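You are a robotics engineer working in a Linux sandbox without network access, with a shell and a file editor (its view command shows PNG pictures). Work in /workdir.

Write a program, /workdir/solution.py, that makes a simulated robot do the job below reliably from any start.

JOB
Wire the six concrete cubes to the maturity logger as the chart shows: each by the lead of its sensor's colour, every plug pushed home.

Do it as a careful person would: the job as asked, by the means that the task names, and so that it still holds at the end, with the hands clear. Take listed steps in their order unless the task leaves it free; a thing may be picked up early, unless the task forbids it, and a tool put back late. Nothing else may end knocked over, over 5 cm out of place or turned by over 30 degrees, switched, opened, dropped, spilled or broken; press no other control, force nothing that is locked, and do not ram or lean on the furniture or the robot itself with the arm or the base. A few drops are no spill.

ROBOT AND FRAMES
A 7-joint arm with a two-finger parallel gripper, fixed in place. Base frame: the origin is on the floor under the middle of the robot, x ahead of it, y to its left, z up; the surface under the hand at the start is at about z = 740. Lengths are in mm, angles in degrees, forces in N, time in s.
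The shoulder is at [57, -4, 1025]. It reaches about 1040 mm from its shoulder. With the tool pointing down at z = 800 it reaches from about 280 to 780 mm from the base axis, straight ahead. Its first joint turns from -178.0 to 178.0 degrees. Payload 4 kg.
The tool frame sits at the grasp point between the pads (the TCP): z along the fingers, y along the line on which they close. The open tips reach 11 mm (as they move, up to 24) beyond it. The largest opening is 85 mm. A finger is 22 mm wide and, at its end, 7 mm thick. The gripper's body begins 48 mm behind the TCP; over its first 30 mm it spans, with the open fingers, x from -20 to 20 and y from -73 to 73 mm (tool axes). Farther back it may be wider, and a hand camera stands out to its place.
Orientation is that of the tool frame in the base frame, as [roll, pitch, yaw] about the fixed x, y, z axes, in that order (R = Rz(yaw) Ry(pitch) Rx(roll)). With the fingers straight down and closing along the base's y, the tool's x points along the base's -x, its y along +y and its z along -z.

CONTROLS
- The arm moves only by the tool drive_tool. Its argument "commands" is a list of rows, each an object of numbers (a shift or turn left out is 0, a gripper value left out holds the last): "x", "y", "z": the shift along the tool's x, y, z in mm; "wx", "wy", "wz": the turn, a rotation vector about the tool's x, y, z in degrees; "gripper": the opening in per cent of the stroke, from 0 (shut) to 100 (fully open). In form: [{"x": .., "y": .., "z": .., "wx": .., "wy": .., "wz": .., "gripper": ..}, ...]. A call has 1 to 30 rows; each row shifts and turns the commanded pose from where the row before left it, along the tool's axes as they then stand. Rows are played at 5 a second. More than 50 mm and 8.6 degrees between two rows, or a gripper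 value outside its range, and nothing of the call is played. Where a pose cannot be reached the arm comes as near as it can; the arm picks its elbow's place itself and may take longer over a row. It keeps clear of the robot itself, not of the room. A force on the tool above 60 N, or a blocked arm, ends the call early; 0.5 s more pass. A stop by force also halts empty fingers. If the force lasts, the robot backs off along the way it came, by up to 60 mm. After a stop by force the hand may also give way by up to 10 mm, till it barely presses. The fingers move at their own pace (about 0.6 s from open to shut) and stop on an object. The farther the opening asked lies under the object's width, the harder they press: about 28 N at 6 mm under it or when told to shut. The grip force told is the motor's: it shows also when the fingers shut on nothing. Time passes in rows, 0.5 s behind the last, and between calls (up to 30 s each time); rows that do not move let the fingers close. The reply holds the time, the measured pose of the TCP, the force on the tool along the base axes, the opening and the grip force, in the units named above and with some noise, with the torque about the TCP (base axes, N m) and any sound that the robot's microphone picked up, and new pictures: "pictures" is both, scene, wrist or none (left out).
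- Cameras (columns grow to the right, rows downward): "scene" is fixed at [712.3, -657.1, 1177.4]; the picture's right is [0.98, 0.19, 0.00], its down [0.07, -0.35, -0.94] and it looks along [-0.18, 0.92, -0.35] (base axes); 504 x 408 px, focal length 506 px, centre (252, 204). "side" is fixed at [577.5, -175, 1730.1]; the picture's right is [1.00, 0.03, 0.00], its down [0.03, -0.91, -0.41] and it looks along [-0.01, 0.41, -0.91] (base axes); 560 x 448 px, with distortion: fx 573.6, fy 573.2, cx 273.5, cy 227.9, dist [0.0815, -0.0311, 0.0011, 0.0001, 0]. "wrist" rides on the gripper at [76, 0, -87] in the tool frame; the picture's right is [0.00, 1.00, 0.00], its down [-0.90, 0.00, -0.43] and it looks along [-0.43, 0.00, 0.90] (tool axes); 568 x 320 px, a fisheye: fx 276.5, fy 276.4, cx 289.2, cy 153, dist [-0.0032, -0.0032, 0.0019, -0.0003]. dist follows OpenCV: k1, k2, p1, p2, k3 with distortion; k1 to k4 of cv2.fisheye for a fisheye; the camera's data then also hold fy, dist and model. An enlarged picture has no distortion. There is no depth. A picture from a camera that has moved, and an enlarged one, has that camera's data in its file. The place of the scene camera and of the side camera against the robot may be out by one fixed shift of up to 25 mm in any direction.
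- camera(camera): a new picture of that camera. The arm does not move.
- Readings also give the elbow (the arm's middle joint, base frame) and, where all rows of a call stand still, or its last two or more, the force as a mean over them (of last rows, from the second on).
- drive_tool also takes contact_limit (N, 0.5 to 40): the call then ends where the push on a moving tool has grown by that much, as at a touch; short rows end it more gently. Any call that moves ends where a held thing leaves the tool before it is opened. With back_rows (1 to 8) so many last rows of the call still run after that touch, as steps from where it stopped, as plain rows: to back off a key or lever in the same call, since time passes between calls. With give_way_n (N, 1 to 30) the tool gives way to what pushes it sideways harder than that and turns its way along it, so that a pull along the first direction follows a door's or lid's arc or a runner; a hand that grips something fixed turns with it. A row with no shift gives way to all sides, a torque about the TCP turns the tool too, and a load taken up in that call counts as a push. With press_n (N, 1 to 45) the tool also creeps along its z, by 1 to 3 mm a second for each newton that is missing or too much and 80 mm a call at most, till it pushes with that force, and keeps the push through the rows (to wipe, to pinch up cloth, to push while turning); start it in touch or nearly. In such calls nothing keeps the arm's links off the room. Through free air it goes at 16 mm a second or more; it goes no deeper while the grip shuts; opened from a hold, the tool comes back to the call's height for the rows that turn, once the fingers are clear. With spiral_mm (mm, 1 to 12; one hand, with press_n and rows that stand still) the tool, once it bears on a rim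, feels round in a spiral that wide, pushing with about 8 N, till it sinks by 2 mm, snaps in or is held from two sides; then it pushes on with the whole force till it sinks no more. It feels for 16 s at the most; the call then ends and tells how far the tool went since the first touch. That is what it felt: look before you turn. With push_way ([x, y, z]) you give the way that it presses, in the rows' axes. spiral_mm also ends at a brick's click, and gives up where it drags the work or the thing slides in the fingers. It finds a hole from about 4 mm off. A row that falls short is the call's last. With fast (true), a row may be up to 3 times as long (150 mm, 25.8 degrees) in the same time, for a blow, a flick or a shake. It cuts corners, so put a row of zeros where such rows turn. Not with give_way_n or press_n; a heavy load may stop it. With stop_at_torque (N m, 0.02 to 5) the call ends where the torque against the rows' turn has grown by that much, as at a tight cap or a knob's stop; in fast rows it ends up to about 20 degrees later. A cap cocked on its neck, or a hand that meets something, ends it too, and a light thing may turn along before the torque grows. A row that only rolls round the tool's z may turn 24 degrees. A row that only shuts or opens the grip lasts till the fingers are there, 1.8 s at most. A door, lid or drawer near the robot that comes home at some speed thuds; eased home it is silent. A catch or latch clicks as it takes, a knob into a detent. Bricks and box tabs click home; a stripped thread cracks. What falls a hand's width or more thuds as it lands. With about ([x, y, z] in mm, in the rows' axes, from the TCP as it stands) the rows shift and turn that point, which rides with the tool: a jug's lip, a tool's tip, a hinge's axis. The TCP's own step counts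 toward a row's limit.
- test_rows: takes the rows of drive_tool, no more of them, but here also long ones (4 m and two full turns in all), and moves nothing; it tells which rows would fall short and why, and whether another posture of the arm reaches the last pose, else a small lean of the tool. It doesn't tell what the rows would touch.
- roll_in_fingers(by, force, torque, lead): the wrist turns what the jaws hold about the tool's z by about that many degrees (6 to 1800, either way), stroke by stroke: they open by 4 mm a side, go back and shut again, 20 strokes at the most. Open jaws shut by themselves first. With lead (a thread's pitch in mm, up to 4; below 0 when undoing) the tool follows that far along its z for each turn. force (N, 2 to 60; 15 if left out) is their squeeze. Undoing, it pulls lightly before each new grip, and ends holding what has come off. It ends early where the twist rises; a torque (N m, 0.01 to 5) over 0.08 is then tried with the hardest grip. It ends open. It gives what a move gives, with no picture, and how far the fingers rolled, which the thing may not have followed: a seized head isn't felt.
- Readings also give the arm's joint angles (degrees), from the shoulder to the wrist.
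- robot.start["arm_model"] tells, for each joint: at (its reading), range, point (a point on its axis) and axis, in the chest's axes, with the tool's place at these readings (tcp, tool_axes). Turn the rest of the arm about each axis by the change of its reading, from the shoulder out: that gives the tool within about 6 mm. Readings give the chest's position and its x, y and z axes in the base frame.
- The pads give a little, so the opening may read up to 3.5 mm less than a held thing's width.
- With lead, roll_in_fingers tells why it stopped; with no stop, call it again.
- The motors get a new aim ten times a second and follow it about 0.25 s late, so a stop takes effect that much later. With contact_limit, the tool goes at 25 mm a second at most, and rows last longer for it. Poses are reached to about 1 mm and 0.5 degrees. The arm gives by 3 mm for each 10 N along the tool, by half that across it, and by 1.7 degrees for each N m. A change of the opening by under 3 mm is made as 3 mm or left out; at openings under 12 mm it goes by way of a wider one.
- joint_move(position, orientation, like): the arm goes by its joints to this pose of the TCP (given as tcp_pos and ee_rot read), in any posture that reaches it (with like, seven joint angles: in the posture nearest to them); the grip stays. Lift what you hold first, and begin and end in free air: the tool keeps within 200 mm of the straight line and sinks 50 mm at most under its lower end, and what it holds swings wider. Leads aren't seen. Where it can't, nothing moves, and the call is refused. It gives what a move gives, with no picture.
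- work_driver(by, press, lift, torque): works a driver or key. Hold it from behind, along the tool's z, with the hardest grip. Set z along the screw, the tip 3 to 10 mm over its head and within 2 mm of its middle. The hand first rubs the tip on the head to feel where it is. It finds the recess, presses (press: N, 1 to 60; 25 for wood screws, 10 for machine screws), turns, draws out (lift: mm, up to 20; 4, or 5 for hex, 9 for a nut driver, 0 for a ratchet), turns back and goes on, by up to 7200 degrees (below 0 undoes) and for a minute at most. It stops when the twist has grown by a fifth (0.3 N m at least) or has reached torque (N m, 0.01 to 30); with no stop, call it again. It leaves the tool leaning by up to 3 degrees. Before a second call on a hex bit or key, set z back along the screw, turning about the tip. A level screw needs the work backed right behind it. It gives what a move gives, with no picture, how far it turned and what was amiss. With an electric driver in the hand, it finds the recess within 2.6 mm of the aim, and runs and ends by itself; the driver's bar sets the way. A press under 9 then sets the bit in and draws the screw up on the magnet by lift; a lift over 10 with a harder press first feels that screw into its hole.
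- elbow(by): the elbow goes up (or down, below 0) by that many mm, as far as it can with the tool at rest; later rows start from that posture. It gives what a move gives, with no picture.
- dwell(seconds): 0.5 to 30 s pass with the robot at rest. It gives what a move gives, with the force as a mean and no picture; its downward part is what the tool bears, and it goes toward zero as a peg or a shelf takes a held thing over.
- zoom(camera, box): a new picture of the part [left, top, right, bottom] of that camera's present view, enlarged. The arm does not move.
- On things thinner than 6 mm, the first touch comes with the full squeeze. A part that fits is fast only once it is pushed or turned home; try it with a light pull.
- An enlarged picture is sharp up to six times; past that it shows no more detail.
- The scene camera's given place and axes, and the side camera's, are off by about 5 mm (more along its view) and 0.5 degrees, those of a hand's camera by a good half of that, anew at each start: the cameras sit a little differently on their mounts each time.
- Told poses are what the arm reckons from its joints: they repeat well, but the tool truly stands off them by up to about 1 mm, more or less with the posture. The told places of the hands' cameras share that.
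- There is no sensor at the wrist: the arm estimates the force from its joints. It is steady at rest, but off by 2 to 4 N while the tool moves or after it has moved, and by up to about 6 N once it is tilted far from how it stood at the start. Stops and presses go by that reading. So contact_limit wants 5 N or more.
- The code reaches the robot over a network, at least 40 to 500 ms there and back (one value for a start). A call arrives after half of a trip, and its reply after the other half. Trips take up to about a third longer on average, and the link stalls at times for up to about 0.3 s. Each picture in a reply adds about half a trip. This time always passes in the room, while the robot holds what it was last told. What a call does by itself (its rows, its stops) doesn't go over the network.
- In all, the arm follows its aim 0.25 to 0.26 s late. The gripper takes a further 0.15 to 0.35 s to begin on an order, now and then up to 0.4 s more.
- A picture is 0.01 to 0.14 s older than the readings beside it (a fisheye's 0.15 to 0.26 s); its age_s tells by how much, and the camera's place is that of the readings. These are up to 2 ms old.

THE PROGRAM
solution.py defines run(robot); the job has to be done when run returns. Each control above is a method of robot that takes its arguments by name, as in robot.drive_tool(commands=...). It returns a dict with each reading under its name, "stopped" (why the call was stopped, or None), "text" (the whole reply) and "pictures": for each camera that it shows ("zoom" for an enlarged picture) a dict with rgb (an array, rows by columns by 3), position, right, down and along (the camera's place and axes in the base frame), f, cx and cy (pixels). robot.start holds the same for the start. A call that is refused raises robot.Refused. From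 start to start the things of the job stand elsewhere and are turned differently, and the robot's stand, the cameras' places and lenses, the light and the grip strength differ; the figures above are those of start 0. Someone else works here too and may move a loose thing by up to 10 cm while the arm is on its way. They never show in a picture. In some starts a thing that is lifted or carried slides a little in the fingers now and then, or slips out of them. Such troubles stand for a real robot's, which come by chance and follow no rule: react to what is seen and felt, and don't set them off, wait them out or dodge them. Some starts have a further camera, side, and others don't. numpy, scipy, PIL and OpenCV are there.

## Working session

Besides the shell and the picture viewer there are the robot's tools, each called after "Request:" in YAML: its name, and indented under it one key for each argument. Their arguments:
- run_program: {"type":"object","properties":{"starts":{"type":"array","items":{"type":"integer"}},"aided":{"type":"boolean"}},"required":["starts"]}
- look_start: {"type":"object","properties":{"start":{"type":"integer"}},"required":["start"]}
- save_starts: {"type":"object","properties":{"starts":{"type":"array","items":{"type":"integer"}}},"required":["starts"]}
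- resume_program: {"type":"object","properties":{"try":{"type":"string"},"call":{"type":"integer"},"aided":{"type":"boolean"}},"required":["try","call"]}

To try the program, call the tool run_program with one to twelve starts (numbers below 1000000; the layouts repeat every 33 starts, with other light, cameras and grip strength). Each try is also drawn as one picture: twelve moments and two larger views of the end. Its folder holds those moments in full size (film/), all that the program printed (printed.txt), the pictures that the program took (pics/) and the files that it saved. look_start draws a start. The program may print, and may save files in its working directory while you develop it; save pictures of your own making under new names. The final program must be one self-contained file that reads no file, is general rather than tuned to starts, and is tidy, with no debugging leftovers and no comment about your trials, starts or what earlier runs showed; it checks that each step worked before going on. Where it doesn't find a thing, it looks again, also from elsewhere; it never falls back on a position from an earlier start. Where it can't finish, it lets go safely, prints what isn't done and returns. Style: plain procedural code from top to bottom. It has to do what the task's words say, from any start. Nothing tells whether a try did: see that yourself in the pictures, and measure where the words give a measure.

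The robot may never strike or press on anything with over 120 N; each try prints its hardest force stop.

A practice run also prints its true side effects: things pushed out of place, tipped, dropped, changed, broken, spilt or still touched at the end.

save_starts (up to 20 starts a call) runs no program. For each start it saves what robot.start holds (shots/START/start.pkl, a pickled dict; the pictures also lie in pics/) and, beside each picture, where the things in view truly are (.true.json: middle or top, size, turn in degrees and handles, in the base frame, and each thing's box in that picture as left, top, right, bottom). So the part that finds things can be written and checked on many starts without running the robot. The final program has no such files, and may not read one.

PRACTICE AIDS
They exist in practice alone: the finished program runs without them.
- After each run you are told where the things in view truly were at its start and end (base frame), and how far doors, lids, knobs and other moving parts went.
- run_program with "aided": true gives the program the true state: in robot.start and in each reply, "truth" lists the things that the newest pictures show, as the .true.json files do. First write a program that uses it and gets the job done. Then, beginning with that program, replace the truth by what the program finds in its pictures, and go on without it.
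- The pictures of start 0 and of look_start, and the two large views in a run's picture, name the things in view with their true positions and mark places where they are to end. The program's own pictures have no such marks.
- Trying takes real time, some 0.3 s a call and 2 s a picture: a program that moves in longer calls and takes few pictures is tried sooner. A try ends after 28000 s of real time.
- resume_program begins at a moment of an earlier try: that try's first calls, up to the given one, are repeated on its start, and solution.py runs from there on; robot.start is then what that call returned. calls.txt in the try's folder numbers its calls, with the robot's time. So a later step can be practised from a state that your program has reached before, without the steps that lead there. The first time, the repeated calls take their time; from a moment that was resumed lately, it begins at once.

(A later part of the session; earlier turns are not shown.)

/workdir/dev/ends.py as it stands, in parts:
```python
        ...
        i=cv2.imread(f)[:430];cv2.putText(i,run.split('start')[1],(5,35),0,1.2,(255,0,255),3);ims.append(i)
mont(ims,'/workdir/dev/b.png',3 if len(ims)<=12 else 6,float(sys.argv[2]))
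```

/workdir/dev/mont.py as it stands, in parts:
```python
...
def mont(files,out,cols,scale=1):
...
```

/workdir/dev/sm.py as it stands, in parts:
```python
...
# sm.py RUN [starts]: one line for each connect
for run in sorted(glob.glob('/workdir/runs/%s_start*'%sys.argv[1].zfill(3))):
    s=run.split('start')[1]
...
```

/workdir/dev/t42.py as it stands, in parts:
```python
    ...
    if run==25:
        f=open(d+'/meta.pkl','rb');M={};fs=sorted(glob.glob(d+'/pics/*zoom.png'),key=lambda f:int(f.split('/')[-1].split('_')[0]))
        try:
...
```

Request:
run_program:
  starts: [232,235,236,238,241,243,244,245,246,247,248,249]

```text
start 232: the program ran to its end; ended at 1699 s after 867 calls; force stops 0; side effects: none; picture: runs/031_start232/film.png
truly, at the start (base frame, mm): green probe lead middle [536.0, 525.0, 742.0]; green probe plug middle [642.0, 388.0, 746.0], turned 40.0 degrees; green probe plug middle [672.0, 408.0, 746.0], turned 46.0 degrees; red probe lead middle [741.0, 288.0, 742.0]; red probe plug middle [573.0, 340.0, 746.0], turned 40.0 degrees; red probe plug middle [600.0, 363.0, 746.0], turned 40.0 degrees; white probe lead middle [464.0, 573.0, 745.0]; white probe plug middle [488.0, 392.0, 746.0], turned 15.0 degrees; white probe plug middle [519.0, 411.0, 746.0], turned 12.0 degrees; blue probe lead middle [803.0, 129.0, 743.0]; blue probe plug middle [636.0, 203.0, 746.0], turned 62.0 degrees; blue probe plug middle [666.0, 228.0, 747.0], turned -111.0 degrees; yellow probe lead middle [512.0, 655.0, 743.0]; yellow probe plug middle [602.0, 508.0, 746.0], turned 23.0 degrees; yellow probe plug middle [633.0, 522.0, 746.0], turned 40.0 degrees; purple probe lead middle [725.0, 142.0, 742.0]
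truly, at the end (base frame, mm): green probe lead middle [376.0, 401.0, 879.0]; green probe plug middle [178.0, 566.0, 868.0], turned 130.0 degrees; green probe plug middle [499.0, 236.0, 804.0], turned -152.0 degrees; red probe lead middle [412.0, 432.0, 817.0]; red probe plug middle [429.0, 306.0, 804.0], turned 57.0 degrees; red probe plug middle [274.0, 479.0, 868.0], turned -11.0 degrees; white probe lead middle [447.0, 336.0, 839.0]; white probe plug middle [523.0, 213.0, 804.0], turned -104.0 degrees; white probe plug middle [355.0, 376.0, 868.0], turned 10.0 degrees; blue probe lead middle [615.0, 173.0, 821.0]; blue probe plug middle [453.0, 283.0, 804.0], turned 71.0 degrees; blue probe plug middle [596.0, 106.0, 868.0], turned 40.0 degrees; yellow probe lead middle [560.0, 200.0, 883.0]; yellow probe plug middle [693.0, 10.0, 868.0], turned 16.0 degrees; yellow probe plug middle [546.0, 189.0, 804.0], turned -123.0 degrees; purple probe lead middle [679.0, 115.0, 815.0]

start 235: the program ran to its end; ended at 2946 s after 1408 calls; force stops 0; side effects: none; picture: runs/031_start235/film.png
truly, at the start (base frame, mm): green probe lead middle [520.0, -24.0, 743.0]; green probe plug middle [492.0, -212.0, 746.0], turned -3.0 degrees; green probe plug middle [525.0, -183.0, 746.0], turned -6.0 degrees; red probe lead middle [604.0, -563.0, 742.0]; red probe plug middle [583.0, -386.0, 746.0], turned -20.0 degrees; red probe plug middle [616.0, -398.0, 746.0], turned -20.0 degrees; white probe lead middle [559.0, -104.0, 744.0]; white probe plug middle [533.0, -262.0, 746.0], turned -3.0 degrees; white probe plug middle [567.0, -294.0, 746.0], turned -1.0 degrees; blue probe lead middle [449.0, -571.0, 742.0]; blue probe plug middle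 [461.0, -395.0, 746.0], turned 170.0 degrees; blue probe plug middle [495.0, -400.0, 746.0], turned 170.0 degrees; yellow probe lead middle [587.0, -49.0, 745.0]; yellow probe plug middle [620.0, -216.0, 746.0], turned -156.0 degrees; yellow probe plug middle [663.0, -214.0, 746.0], turned -155.0 degrees; purple probe lead middle [521.0, -681.0, 742.0]
truly, at the end (base frame, mm): green probe lead middle [431.0, -145.0, 830.0]; green probe plug middle [370.0, -386.0, 804.0], turned -143.0 degrees; green probe plug middle [394.0, 70.0, 868.0], turned -59.0 degrees; red probe lead middle [474.0, -148.0, 830.0]; red probe plug middle [403.0, -58.0, 868.0], turned -38.0 degrees; red probe plug middle [370.0, -288.0, 804.0], turned 1.0 degrees; white probe lead middle [434.0, -228.0, 827.0]; white probe plug middle [406.0, -190.0, 868.0], turned 33.0 degrees; white probe plug middle [370.0, -419.0, 804.0], turned -23.0 degrees; blue probe lead middle [461.0, -466.0, 793.0]; blue probe plug middle [370.0, -321.0, 804.0], turned 9.0 degrees; blue probe plug middle [437.0, -576.0, 868.0], turned 7.0 degrees; yellow probe lead middle [451.0, -545.0, 828.0]; yellow probe plug middle [370.0, -453.0, 804.0], turned 149.0 degrees; yellow probe plug middle [354.0, -684.0, 868.0], turned -19.0 degrees; purple probe lead middle [427.0, -595.0, 853.0]

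start 236: the program ran to its end; ended at 1742 s after 939 calls; force stops 0; side effects: none; picture: runs/031_start236/film.png
truly, at the start (base frame, mm): green probe lead middle [497.0, -102.0, 743.0]; green probe plug middle [485.0, -280.0, 746.0], turned -178.0 degrees; green probe plug middle [521.0, -274.0, 746.0], turned -176.0 degrees; red probe lead middle [520.0, -561.0, 743.0]; red probe plug middle [480.0, -388.0, 746.0], turned -172.0 degrees; red probe plug middle [514.0, -385.0, 746.0], turned -177.0 degrees; white probe lead middle [433.0, -110.0, 742.0]; white probe plug middle [398.0, -283.0, 746.0], turned 174.0 degrees; white probe plug middle [433.0, -287.0, 746.0], turned -5.0 degrees; blue probe lead middle [430.0, -604.0, 742.0]; blue probe plug middle [398.0, -429.0, 746.0], turned 177.0 degrees; blue probe plug middle [433.0, -431.0, 746.0], turned 177.0 degrees; yellow probe lead middle [541.0, -8.0, 743.0]; yellow probe plug middle [547.0, -183.0, 746.0], turned 13.0 degrees; yellow probe plug middle [584.0, -180.0, 746.0], turned 9.0 degrees; purple probe lead middle [549.0, -637.0, 743.0]
truly, at the end (base frame, mm): green probe lead middle [371.0, -140.0, 825.0]; green probe plug middle [327.0, 74.0, 868.0], turned -167.0 degrees; green probe plug middle [320.0, -386.0, 804.0], turned 145.0 degrees; red probe lead middle [355.0, -286.0, 875.0]; red probe plug middle [320.0, -288.0, 804.0], turned 118.0 degrees; red probe plug middle [337.0, -53.0, 868.0], turned -46.0 degrees; white probe lead middle [352.0, -219.0, 824.0]; white probe plug middle [320.0, -419.0, 804.0], turned 163.0 degrees; white probe plug middle [335.0, -186.0, 868.0], turned -92.0 degrees; blue probe lead middle [380.0, -509.0, 816.0]; blue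 probe plug middle [320.0, -321.0, 804.0], turned 16.0 degrees; blue probe plug middle [358.0, -547.0, 868.0], turned -49.0 degrees; yellow probe lead middle [406.0, -574.0, 826.0]; yellow probe plug middle [320.0, -453.0, 804.0], turned 164.0 degrees; yellow probe plug middle [339.0, -681.0, 868.0], turned -15.0 degrees; purple probe lead middle [354.0, -560.0, 881.0]

start 238: the program ran to its end; ended at 1509 s after 797 calls; force stops 0; side effects: none; picture: runs/031_start238/film.png
truly, at the start (base frame, mm): green probe lead middle [487.0, -33.0, 742.0]; green probe plug middle [459.0, -209.0, 746.0], turned -169.0 degrees; green probe plug middle [494.0, -202.0, 746.0], turned 11.0 degrees; red probe lead middle [567.0, -442.0, 744.0]; red probe plug middle [580.0, -260.0, 746.0], turned -2.0 degrees; red probe plug middle [611.0, -280.0, 746.0], turned 0.0 degrees; white probe lead middle [437.0, 102.0, 742.0]; white probe plug middle [404.0, -73.0, 746.0], turned 178.0 degrees; white probe plug middle [442.0, -74.0, 746.0], turned -1.0 degrees; blue probe lead middle [427.0, -455.0, 742.0]; blue probe plug middle [424.0, -279.0, 746.0], turned 175.0 degrees; blue probe plug middle [459.0, -282.0, 746.0], turned 175.0 degrees; yellow probe lead middle [584.0, 32.0, 742.0]; yellow probe plug middle [556.0, -143.0, 746.0], turned -3.0 degrees; yellow probe plug middle [591.0, -145.0, 746.0], turned -3.0 degrees; purple probe lead middle [562.0, -448.0, 743.0]
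truly, at the end (base frame, mm): green probe lead middle [367.0, 11.0, 851.0]; green probe plug middle [320.0, -236.0, 804.0], turned -169.0 degrees; green probe plug middle [316.0, 219.0, 868.0], turned -50.0 degrees; red probe lead middle [387.0, -93.0, 820.0]; red probe plug middle [370.0, 91.0, 868.0], turned 73.0 degrees; red probe plug middle [320.0, -137.0, 804.0], turned -150.0 degrees; white probe lead middle [373.0, -72.0, 821.0]; white probe plug middle [320.0, -269.0, 804.0], turned 162.0 degrees; white probe plug middle [333.0, -32.0, 868.0], turned 133.0 degrees; blue probe lead middle [411.0, -344.0, 819.0]; blue probe plug middle [320.0, -171.0, 804.0], turned 53.0 degrees; blue probe plug middle [360.0, -393.0, 868.0], turned -7.0 degrees; yellow probe lead middle [413.0, -422.0, 821.0]; yellow probe plug middle [328.0, -513.0, 868.0], turned 140.0 degrees; yellow probe plug middle [320.0, -302.0, 804.0], turned -168.0 degrees; purple probe lead middle [372.0, -434.0, 828.0]

start 241: the program ran to its end; ended at 1585 s after 825 calls; force stops 0; side effects: none; picture: runs/031_start241/film.png
truly, at the start (base frame, mm): green probe lead middle [476.0, 434.0, 743.0]; green probe plug middle [603.0, 324.0, 746.0], turned 37.0 degrees; green probe plug middle [633.0, 348.0, 746.0], turned 57.0 degrees; red probe lead middle [842.0, 166.0, 742.0]; red probe plug middle [713.0, 287.0, 746.0], turned 41.0 degrees; red probe plug middle [740.0, 310.0, 746.0], turned 41.0 degrees; white probe lead middle [379.0, 453.0, 743.0]; white probe plug middle [485.0, 312.0, 746.0], turned -137.0 degrees; white probe plug middle [511.0, 336.0, 746.0], turned -132.0 degrees; blue probe lead middle [759.0, 65.0, 742.0]; blue probe plug middle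 [624.0, 179.0, 746.0], turned -136.0 degrees; blue probe plug middle [649.0, 203.0, 746.0], turned -136.0 degrees; yellow probe lead middle [455.0, 583.0, 742.0]; yellow probe plug middle [559.0, 441.0, 746.0], turned 42.0 degrees; yellow probe plug middle [585.0, 464.0, 746.0], turned 42.0 degrees; purple probe lead middle [793.0, 139.0, 742.0]
truly, at the end (base frame, mm): green probe lead middle [366.0, 364.0, 843.0]; green probe plug middle [192.0, 498.0, 868.0], turned 174.0 degrees; green probe plug middle [500.0, 165.0, 804.0], turned -113.0 degrees; red probe lead middle [378.0, 392.0, 815.0]; red probe plug middle [258.0, 384.0, 868.0], turned 176.0 degrees; red probe plug middle [429.0, 235.0, 804.0], turned 88.0 degrees; white probe lead middle [406.0, 302.0, 846.0]; white probe plug middle [523.0, 142.0, 804.0], turned -152.0 degrees; white probe plug middle [375.0, 320.0, 868.0], turned 43.0 degrees; blue probe lead middle [636.0, 148.0, 811.0]; blue probe plug middle [453.0, 212.0, 804.0], turned 83.0 degrees; blue probe plug middle [657.0, 73.0, 868.0], turned -2.0 degrees; yellow probe lead middle [702.0, 95.0, 826.0]; yellow probe plug middle [719.0, -37.0, 868.0], turned -126.0 degrees; yellow probe plug middle [546.0, 119.0, 804.0], turned -106.0 degrees; purple probe lead middle [685.0, 53.0, 841.0]

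start 243: the program ran to its end; ended at 1537 s after 825 calls; force stops 0; side effects: none; picture: runs/031_start243/film.png
truly, at the start (base frame, mm): green probe lead middle [571.0, -163.0, 742.0]; green probe plug middle [539.0, -338.0, 746.0], turned 175.0 degrees; green probe plug middle [574.0, -338.0, 746.0], turned -5.0 degrees; red probe lead middle [557.0, -679.0, 743.0]; red probe plug middle [561.0, -510.0, 746.0], turned 171.0 degrees; red probe plug middle [595.0, -500.0, 746.0], turned 173.0 degrees; white probe lead middle [432.0, -58.0, 742.0]; white probe plug middle [428.0, -236.0, 746.0], turned -160.0 degrees; white probe plug middle [462.0, -224.0, 746.0], turned 20.0 degrees; blue probe lead middle [421.0, -546.0, 742.0]; blue probe plug middle [416.0, -368.0, 746.0], turned 156.0 degrees; blue probe plug middle [448.0, -382.0, 746.0], turned 156.0 degrees; yellow probe lead middle [615.0, -41.0, 743.0]; yellow probe plug middle [569.0, -211.0, 746.0], turned -2.0 degrees; yellow probe plug middle [603.0, -217.0, 746.0], turned -10.0 degrees; purple probe lead middle [513.0, -584.0, 743.0]
truly, at the end (base frame, mm): green probe lead middle [362.0, -116.0, 853.0]; green probe plug middle [320.0, -336.0, 804.0], turned 133.0 degrees; green probe plug middle [307.0, 116.0, 868.0], turned -42.0 degrees; red probe lead middle [423.0, -116.0, 829.0]; red probe plug middle [369.0, -14.0, 868.0], turned -14.0 degrees; red probe plug middle [320.0, -238.0, 804.0], turned 33.0 degrees; white probe lead middle [401.0, -234.0, 814.0]; white probe plug middle [320.0, -370.0, 804.0], turned -151.0 degrees; white probe plug middle [327.0, -142.0, 868.0], turned -127.0 degrees; blue probe lead middle [398.0, -420.0, 810.0]; blue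 probe plug middle [320.0, -271.0, 804.0], turned 11.0 degrees; blue probe plug middle [344.0, -511.0, 868.0], turned 0.0 degrees; yellow probe lead middle [407.0, -531.0, 817.0]; yellow probe plug middle [317.0, -639.0, 868.0], turned 128.0 degrees; yellow probe plug middle [320.0, -403.0, 804.0], turned 164.0 degrees; purple probe lead middle [391.0, -545.0, 832.0]

start 244: the program ran to its end; ended at 1834 s after 934 calls; force stops 0; side effects: none; picture: runs/031_start244/film.png
truly, at the start (base frame, mm): green probe lead middle [554.0, -39.0, 743.0]; green probe plug middle [526.0, -214.0, 746.0], turned 179.0 degrees; green probe plug middle [561.0, -215.0, 746.0], turned 179.0 degrees; red probe lead middle [532.0, -476.0, 744.0]; red probe plug middle [574.0, -301.0, 746.0], turned 165.0 degrees; red probe plug middle [603.0, -319.0, 746.0], turned 167.0 degrees; white probe lead middle [432.0, -57.0, 742.0]; white probe plug middle [452.0, -234.0, 746.0], turned -149.0 degrees; white probe plug middle [482.0, -216.0, 746.0], turned 31.0 degrees; blue probe lead middle [433.0, -518.0, 742.0]; blue probe plug middle [421.0, -342.0, 746.0], turned 178.0 degrees; blue probe plug middle [456.0, -343.0, 746.0], turned 178.0 degrees; yellow probe lead middle [564.0, 106.0, 743.0]; yellow probe plug middle [549.0, -65.0, 746.0], turned -13.0 degrees; yellow probe plug middle [580.0, -73.0, 746.0], turned -162.0 degrees; purple probe lead middle [498.0, -483.0, 742.0]
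truly, at the end (base frame, mm): green probe lead middle [368.0, 4.0, 862.0]; green probe plug middle [329.0, 228.0, 868.0], turned 133.0 degrees; green probe plug middle [320.0, -236.0, 804.0], turned 166.0 degrees; red probe lead middle [405.0, -1.0, 815.0]; red probe plug middle [353.0, 93.0, 868.0], turned -20.0 degrees; red probe plug middle [320.0, -137.0, 804.0], turned 166.0 degrees; white probe lead middle [396.0, -132.0, 813.0]; white probe plug middle [320.0, -269.0, 804.0], turned 163.0 degrees; white probe plug middle [334.0, -34.0, 868.0], turned 131.0 degrees; blue probe lead middle [398.0, -350.0, 816.0]; blue probe plug middle [320.0, -171.0, 804.0], turned 50.0 degrees; blue probe plug middle [351.0, -413.0, 868.0], turned -1.0 degrees; yellow probe lead middle [408.0, -420.0, 824.0]; yellow probe plug middle [330.0, -536.0, 868.0], turned -173.0 degrees; yellow probe plug middle [320.0, -303.0, 804.0], turned -151.0 degrees; purple probe lead middle [390.0, -448.0, 835.0]

start 245: the program ran to its end; ended at 1724 s after 823 calls; force stops 0; side effects: none; picture: runs/031_start245/film.png
truly, at the start (base frame, mm): green probe lead middle [553.0, 71.0, 743.0]; green probe plug middle [535.0, -111.0, 746.0], turned -179.0 degrees; green probe plug middle [571.0, -98.0, 746.0], turned 0.0 degrees; red probe lead middle [656.0, -354.0, 742.0]; red probe plug middle [532.0, -228.0, 746.0], turned 39.0 degrees; red probe plug middle [560.0, -206.0, 746.0], turned 39.0 degrees; white probe lead middle [478.0, 54.0, 742.0]; white probe plug middle [454.0, -121.0, 746.0], turned 178.0 degrees; white probe plug middle [489.0, -122.0, 746.0], turned -2.0 degrees; blue probe lead middle [475.0, -518.0, 742.0]; blue probe plug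 middle [450.0, -341.0, 746.0], turned 169.0 degrees; blue probe plug middle [484.0, -348.0, 746.0], turned 168.0 degrees; yellow probe lead middle [616.0, -12.0, 744.0]; yellow probe plug middle [629.0, -188.0, 746.0], turned -167.0 degrees; yellow probe plug middle [663.0, -183.0, 746.0], turned -168.0 degrees; purple probe lead middle [664.0, -479.0, 742.0]
truly, at the end (base frame, mm): green probe lead middle [444.0, -6.0, 845.0]; green probe plug middle [390.0, 224.0, 868.0], turned 134.0 degrees; green probe plug middle [370.0, -237.0, 804.0], turned -154.0 degrees; red probe lead middle [463.0, -39.0, 815.0]; red probe plug middle [370.0, -138.0, 804.0], turned 33.0 degrees; red probe plug middle [376.0, 90.0, 868.0], turned -61.0 degrees; white probe lead middle [444.0, -100.0, 828.0]; white probe plug middle [370.0, -270.0, 804.0], turned 163.0 degrees; white probe plug middle [353.0, -42.0, 868.0], turned 132.0 degrees; blue probe lead middle [423.0, -311.0, 811.0]; blue probe plug middle [370.0, -171.0, 804.0], turned 20.0 degrees; blue probe plug middle [352.0, -400.0, 868.0], turned 34.0 degrees; yellow probe lead middle [440.0, -391.0, 810.0]; yellow probe plug middle [354.0, -538.0, 868.0], turned 91.0 degrees; yellow probe plug middle [370.0, -303.0, 804.0], turned 157.0 degrees; purple probe lead middle [408.0, -449.0, 824.0]

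start 246: the program ran to its end; ended at 1551 s after 842 calls; force stops 0; side effects: none; picture: runs/031_start246/film.png
truly, at the start (base frame, mm): green probe lead middle [534.0, -203.0, 742.0]; green probe plug middle [487.0, -372.0, 746.0], turned -158.0 degrees; green probe plug middle [520.0, -359.0, 746.0], turned 22.0 degrees; red probe lead middle [670.0, -583.0, 742.0]; red probe plug middle [616.0, -415.0, 746.0], turned 12.0 degrees; red probe plug middle [650.0, -408.0, 746.0], turned 12.0 degrees; white probe lead middle [483.0, -111.0, 742.0]; white probe plug middle [464.0, -286.0, 746.0], turned 179.0 degrees; white probe plug middle [499.0, -286.0, 746.0], turned 0.0 degrees; blue probe lead middle [474.0, -681.0, 742.0]; blue probe plug middle [462.0, -504.0, 746.0], turned 158.0 degrees; blue probe plug middle [495.0, -517.0, 746.0], turned 158.0 degrees; yellow probe lead middle [640.0, -74.0, 742.0]; yellow probe plug middle [623.0, -250.0, 746.0], turned 0.0 degrees; yellow probe plug middle [658.0, -250.0, 746.0], turned 0.0 degrees; purple probe lead middle [587.0, -596.0, 742.0]
truly, at the end (base frame, mm): green probe lead middle [423.0, -167.0, 834.0]; green probe plug middle [370.0, -386.0, 804.0], turned 156.0 degrees; green probe plug middle [395.0, 70.0, 868.0], turned -139.0 degrees; red probe lead middle [452.0, -149.0, 830.0]; red probe plug middle [382.0, -55.0, 868.0], turned 1.0 degrees; red probe plug middle [370.0, -288.0, 804.0], turned 24.0 degrees; white probe lead middle [402.0, -218.0, 829.0]; white probe plug middle [370.0, -420.0, 804.0], turned 172.0 degrees; white probe plug middle [362.0, -181.0, 868.0], turned -140.0 degrees; blue probe lead middle [435.0, -472.0, 811.0]; blue probe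 plug middle [370.0, -321.0, 804.0], turned 18.0 degrees; blue probe plug middle [358.0, -546.0, 868.0], turned -5.0 degrees; yellow probe lead middle [471.0, -586.0, 830.0]; yellow probe plug middle [408.0, -667.0, 868.0], turned 163.0 degrees; yellow probe plug middle [370.0, -453.0, 804.0], turned 179.0 degrees; purple probe lead middle [400.0, -611.0, 855.0]

start 247: the program ran to its end; ended at 1751 s after 871 calls; force stops 0; side effects: none; picture: runs/031_start247/film.png
truly, at the start (base frame, mm): green probe lead middle [514.0, 365.0, 742.0]; green probe plug middle [673.0, 284.0, 746.0], turned 68.0 degrees; green probe plug middle [683.0, 316.0, 746.0], turned 67.0 degrees; red probe lead middle [904.0, 94.0, 743.0]; red probe plug middle [805.0, 238.0, 746.0], turned -145.0 degrees; red probe plug middle [832.0, 256.0, 746.0], turned -144.0 degrees; white probe lead middle [427.0, 430.0, 746.0]; white probe plug middle [524.0, 285.0, 746.0], turned 42.0 degrees; white probe plug middle [546.0, 303.0, 746.0], turned 44.0 degrees; blue probe lead middle [721.0, 93.0, 742.0]; blue probe plug middle [591.0, 216.0, 746.0], turned -155.0 degrees; blue probe plug middle [623.0, 230.0, 746.0], turned -156.0 degrees; yellow probe lead middle [534.0, 527.0, 742.0]; yellow probe plug middle [611.0, 368.0, 746.0], turned 32.0 degrees; yellow probe plug middle [641.0, 386.0, 746.0], turned 31.0 degrees; purple probe lead middle [897.0, 124.0, 744.0]
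truly, at the end (base frame, mm): green probe lead middle [389.0, 329.0, 851.0]; green probe plug middle [209.0, 464.0, 868.0], turned 133.0 degrees; green probe plug middle [535.0, 130.0, 804.0], turned -113.0 degrees; red probe lead middle [498.0, 255.0, 858.0]; red probe plug middle [324.0, 389.0, 868.0], turned 128.0 degrees; red probe plug middle [465.0, 200.0, 804.0], turned 79.0 degrees; white probe lead middle [495.0, 257.0, 805.0]; white probe plug middle [558.0, 107.0, 804.0], turned 29.0 degrees; white probe plug middle [386.0, 261.0, 868.0], turned -60.0 degrees; blue probe lead middle [609.0, 179.0, 820.0]; blue probe plug middle [662.0, 25.0, 868.0], turned -49.0 degrees; blue probe plug middle [488.0, 177.0, 804.0], turned 28.0 degrees; yellow probe lead middle [737.0, 64.0, 829.0]; yellow probe plug middle [757.0, -80.0, 868.0], turned -125.0 degrees; yellow probe plug middle [582.0, 83.0, 804.0], turned -144.0 degrees; purple probe lead middle [720.0, 48.0, 841.0]

start 248: the program ran to its end; ended at 1657 s after 909 calls; force stops 0; side effects: none; picture: runs/031_start248/film.png
truly, at the start (base frame, mm): green probe lead middle [468.0, 618.0, 743.0]; green probe plug middle [517.0, 445.0, 746.0], turned -158.0 degrees; green probe plug middle [548.0, 463.0, 746.0], turned -156.0 degrees; red probe lead middle [878.0, 230.0, 742.0]; red probe plug middle [742.0, 334.0, 746.0], turned 60.0 degrees; red probe plug middle [760.0, 364.0, 746.0], turned 60.0 degrees; white probe lead middle [504.0, 437.0, 742.0]; white probe plug middle [627.0, 327.0, 746.0], turned -147.0 degrees; white probe plug middle [657.0, 347.0, 746.0], turned 33.0 degrees; blue probe lead middle [838.0, 47.0, 742.0]; blue probe plug middle [701.0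, 162.0, 746.0], turned -153.0 degrees; blue probe plug middle [732.0, 178.0, 746.0], turned 29.0 degrees; yellow probe lead middle [515.0, 645.0, 743.0]; yellow probe plug middle [595.0, 489.0, 746.0], turned 29.0 degrees; yellow probe plug middle [627.0, 506.0, 746.0], turned 34.0 degrees; purple probe lead middle [808.0, 164.0, 742.0]
truly, at the end (base frame, mm): green probe lead middle [424.0, 398.0, 846.0]; green probe plug middle [535.0, 201.0, 804.0], turned -105.0 degrees; green probe plug middle [208.0, 523.0, 868.0], turned -140.0 degrees; red probe lead middle [445.0, 395.0, 814.0]; red probe plug middle [288.0, 427.0, 868.0], turned 133.0 degrees; red probe plug middle [465.0, 271.0, 804.0], turned 29.0 degrees; white probe lead middle [524.0, 296.0, 822.0]; white probe plug middle [558.0, 177.0, 804.0], turned -129.0 degrees; white probe plug middle [399.0, 343.0, 868.0], turned -145.0 degrees; blue probe lead middle [624.0, 186.0, 806.0]; blue probe plug middle [488.0, 247.0, 804.0], turned 61.0 degrees; blue probe plug middle [653.0, 90.0, 868.0], turned 37.0 degrees; yellow probe lead middle [614.0, 166.0, 859.0]; yellow probe plug middle [719.0, -26.0, 868.0], turned -3.0 degrees; yellow probe plug middle [582.0, 154.0, 804.0], turned -130.0 degrees; purple probe lead middle [701.0, 85.0, 838.0]

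start 249: the program ran to its end; ended at 1833 s after 949 calls; force stops 0; side effects: none; picture: runs/031_start249/film.png
truly, at the start (base frame, mm): green probe lead middle [505.0, 455.0, 743.0]; green probe plug middle [666.0, 361.0, 746.0], turned -116.0 degrees; green probe plug middle [660.0, 412.0, 746.0], turned 43.0 degrees; red probe lead middle [909.0, 158.0, 744.0]; red probe plug middle [806.0, 294.0, 746.0], turned 39.0 degrees; red probe plug middle [829.0, 321.0, 746.0], turned 26.0 degrees; white probe lead middle [488.0, 479.0, 744.0]; white probe plug middle [581.0, 333.0, 746.0], turned -131.0 degrees; white probe plug middle [612.0, 352.0, 746.0], turned 40.0 degrees; blue probe lead middle [809.0, 121.0, 742.0]; blue probe plug middle [656.0, 210.0, 746.0], turned -126.0 degrees; blue probe plug middle [676.0, 238.0, 746.0], turned -126.0 degrees; yellow probe lead middle [545.0, 647.0, 742.0]; yellow probe plug middle [610.0, 483.0, 746.0], turned 27.0 degrees; yellow probe plug middle [641.0, 499.0, 746.0], turned 27.0 degrees; purple probe lead middle [893.0, 126.0, 743.0]
truly, at the end (base frame, mm): green probe lead middle [395.0, 394.0, 826.0]; green probe plug middle [239.0, 557.0, 868.0], turned 177.0 degrees; green probe plug middle [535.0, 201.0, 804.0], turned -160.0 degrees; red probe lead middle [433.0, 376.0, 804.0]; red probe plug middle [465.0, 271.0, 804.0], turned 78.0 degrees; red probe plug middle [295.0, 429.0, 868.0], turned -135.0 degrees; white probe lead middle [458.0, 313.0, 811.0]; white probe plug middle [558.0, 178.0, 804.0], turned -131.0 degrees; white probe plug middle [382.0, 321.0, 868.0], turned -140.0 degrees; blue probe lead middle [652.0, 141.0, 820.0]; blue probe plug middle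 [488.0, 247.0, 804.0], turned 61.0 degrees; blue probe plug middle [641.0, 73.0, 868.0], turned 40.0 degrees; yellow probe lead middle [741.0, 107.0, 817.0]; yellow probe plug middle [743.0, -20.0, 868.0], turned 97.0 degrees; yellow probe plug middle [582.0, 154.0, 804.0], turned -171.0 degrees; purple probe lead middle [697.0, 65.0, 851.0]
```

```bash
cd /workdir; for d in runs/031_start*; do echo "$d: printed=[$(cat $d/printed.txt | head -5)] same=$(cmp -s $d/solution.py solution.py && echo yes) pics=$(ls $d/pics | wc -l)"; done; ls runs/031_start232/pics | tail -8; ls runs/031_start232/film; tail -5 runs/031_start232/calls.txt; cat dev/mont.py
```

```text
runs/031_start232: printed=[] same=yes pics=220
runs/031_start235: printed=[] same=yes pics=322
runs/031_start236: printed=[] same=yes pics=226
runs/031_start238: printed=[] same=yes pics=210
runs/031_start241: printed=[] same=yes pics=204
runs/031_start243: printed=[] same=yes pics=204
runs/031_start244: printed=[] same=yes pics=240
runs/031_start245: printed=[] same=yes pics=212
runs/031_start246: printed=[] same=yes pics=210
runs/031_start247: printed=[] same=yes pics=216
runs/031_start248: printed=[] same=yes pics=220
runs/031_start249: printed=[] same=yes pics=228
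906_zoom.json
906_zoom.png
912_zoom.json
912_zoom.png
920_zoom.json
920_zoom.png
927_zoom.json
927_zoom.png
00_0s.png
01_58s.png
02_102s.png
03_193s.png
04_269s.png
05_420s.png
06_582s.png
07_842s.png
08_993s.png
09_1224s.png
10_1435s.png
11_1699s.png
862 1693.3 s joint_move
863 1694.5 s dwell
864 1694.7 s zoom
865 1696.1 s drive_tool
866 1698.6 s drive_tool
import sys,cv2,numpy as np
def mont(files,out,cols,scale=1):
    ims=[cv2.imread(f) if isinstance(f,str) else f for f in files]
    h=max(i.shape[0] for i in ims);w=max(i.shape[1] for i in ims)
    rows=(len(ims)+cols-1)//cols
    M=np.zeros((rows*h,cols*w,3),np.uint8)
    for k,i in enumerate(ims):
        M[k//cols*h:k//cols*h+i.shape[0],k%cols*w:k%cols*w+i.shape[1]]=i
    if scale!=1: M=cv2.resize(M,None,fx=scale,fy=scale,interpolation=cv2.INTER_CUBIC if scale>1 else cv2.INTER_AREA)
    cv2.imwrite(out,M)
if __name__=='__main__':
    mont(sys.argv[4:],sys.argv[1],int(sys.argv[2]),float(sys.argv[3]))
```

```bash
cd /workdir/dev; cat > purple.py <<'E'
import sys,glob,cv2,numpy as np
from mont import mont
ims=[]
for run in sorted(glob.glob('/workdir/runs/%s_start*'%sys.argv[1].zfill(3))):
    fs=sorted(glob.glob(run+'/pics/*zoom.png'),key=lambda f:int(f.split('/')[-1].split('_')[0]))[-18:]
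    def share(f):
        i=cv2.imread(f);h,w=i.shape[:2];c=cv2.cvtColor(i[int(.42*h):int(.62*h),int(.44*w):int(.56*w)],cv2.COLOR_BGR2HSV)
        return ((abs(c[...,0].astype(int)-138)<14)&(c[...,1]>60)).mean()
    logger=max(fs[:-3],key=lambda f:share(f)+0.002*fs.index(f))
    for f in (logger,fs[-1]):
        i=cv2.resize(cv2.imread(f),(300,300),interpolation=cv2.INTER_AREA);cv2.putText(i,run.split('start')[1]+' '+f.split('/')[-1][:-9],(5,25),0,0.8,(0,255,255),2);ims.append(i)
mont(ims,'/workdir/dev/b.png',6,0.85)
E
python3 purple.py 31
```

```text
(no output)
```

View /workdir/dev/b.png

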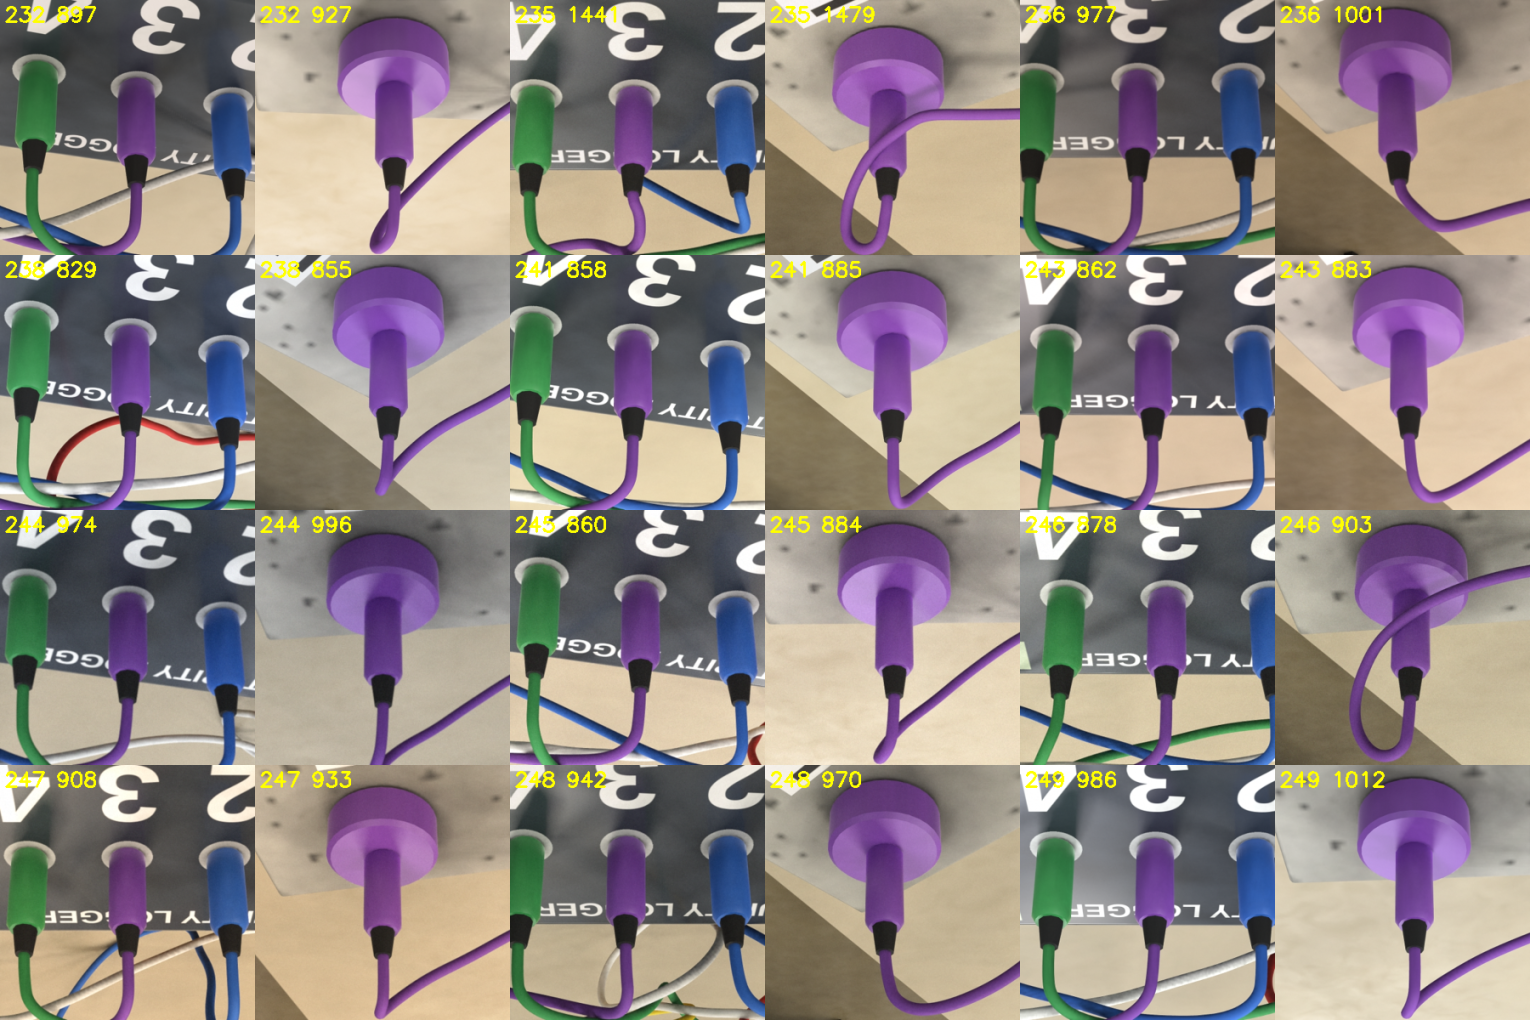

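```bash
cd /workdir/dev; python3 - <<'E'
import glob,cv2
from mont import mont
fs=sorted(glob.glob('/workdir/runs/031_start235/pics/*zoom.png'),key=lambda f:int(f.split('/')[-1].split('_')[0]))
print(len(fs))
def lab(f):
    i=cv2.resize(cv2.imread(f),(190,190),interpolation=cv2.INTER_AREA);cv2.putText(i,f.split('/')[-1][:-9],(3,16),0,0.55,(0,0,255),2);return i
mont([lab(f) for f in fs[12:82]],'a.png',10)
mont([lab(f) for f in fs[82:152]],'b.png',10)
E
grep -v "drive_tool$\|joint_move$\|dwell$\|zoom$" ../runs/031_start235/calls.txt | head
```

```text
158
```

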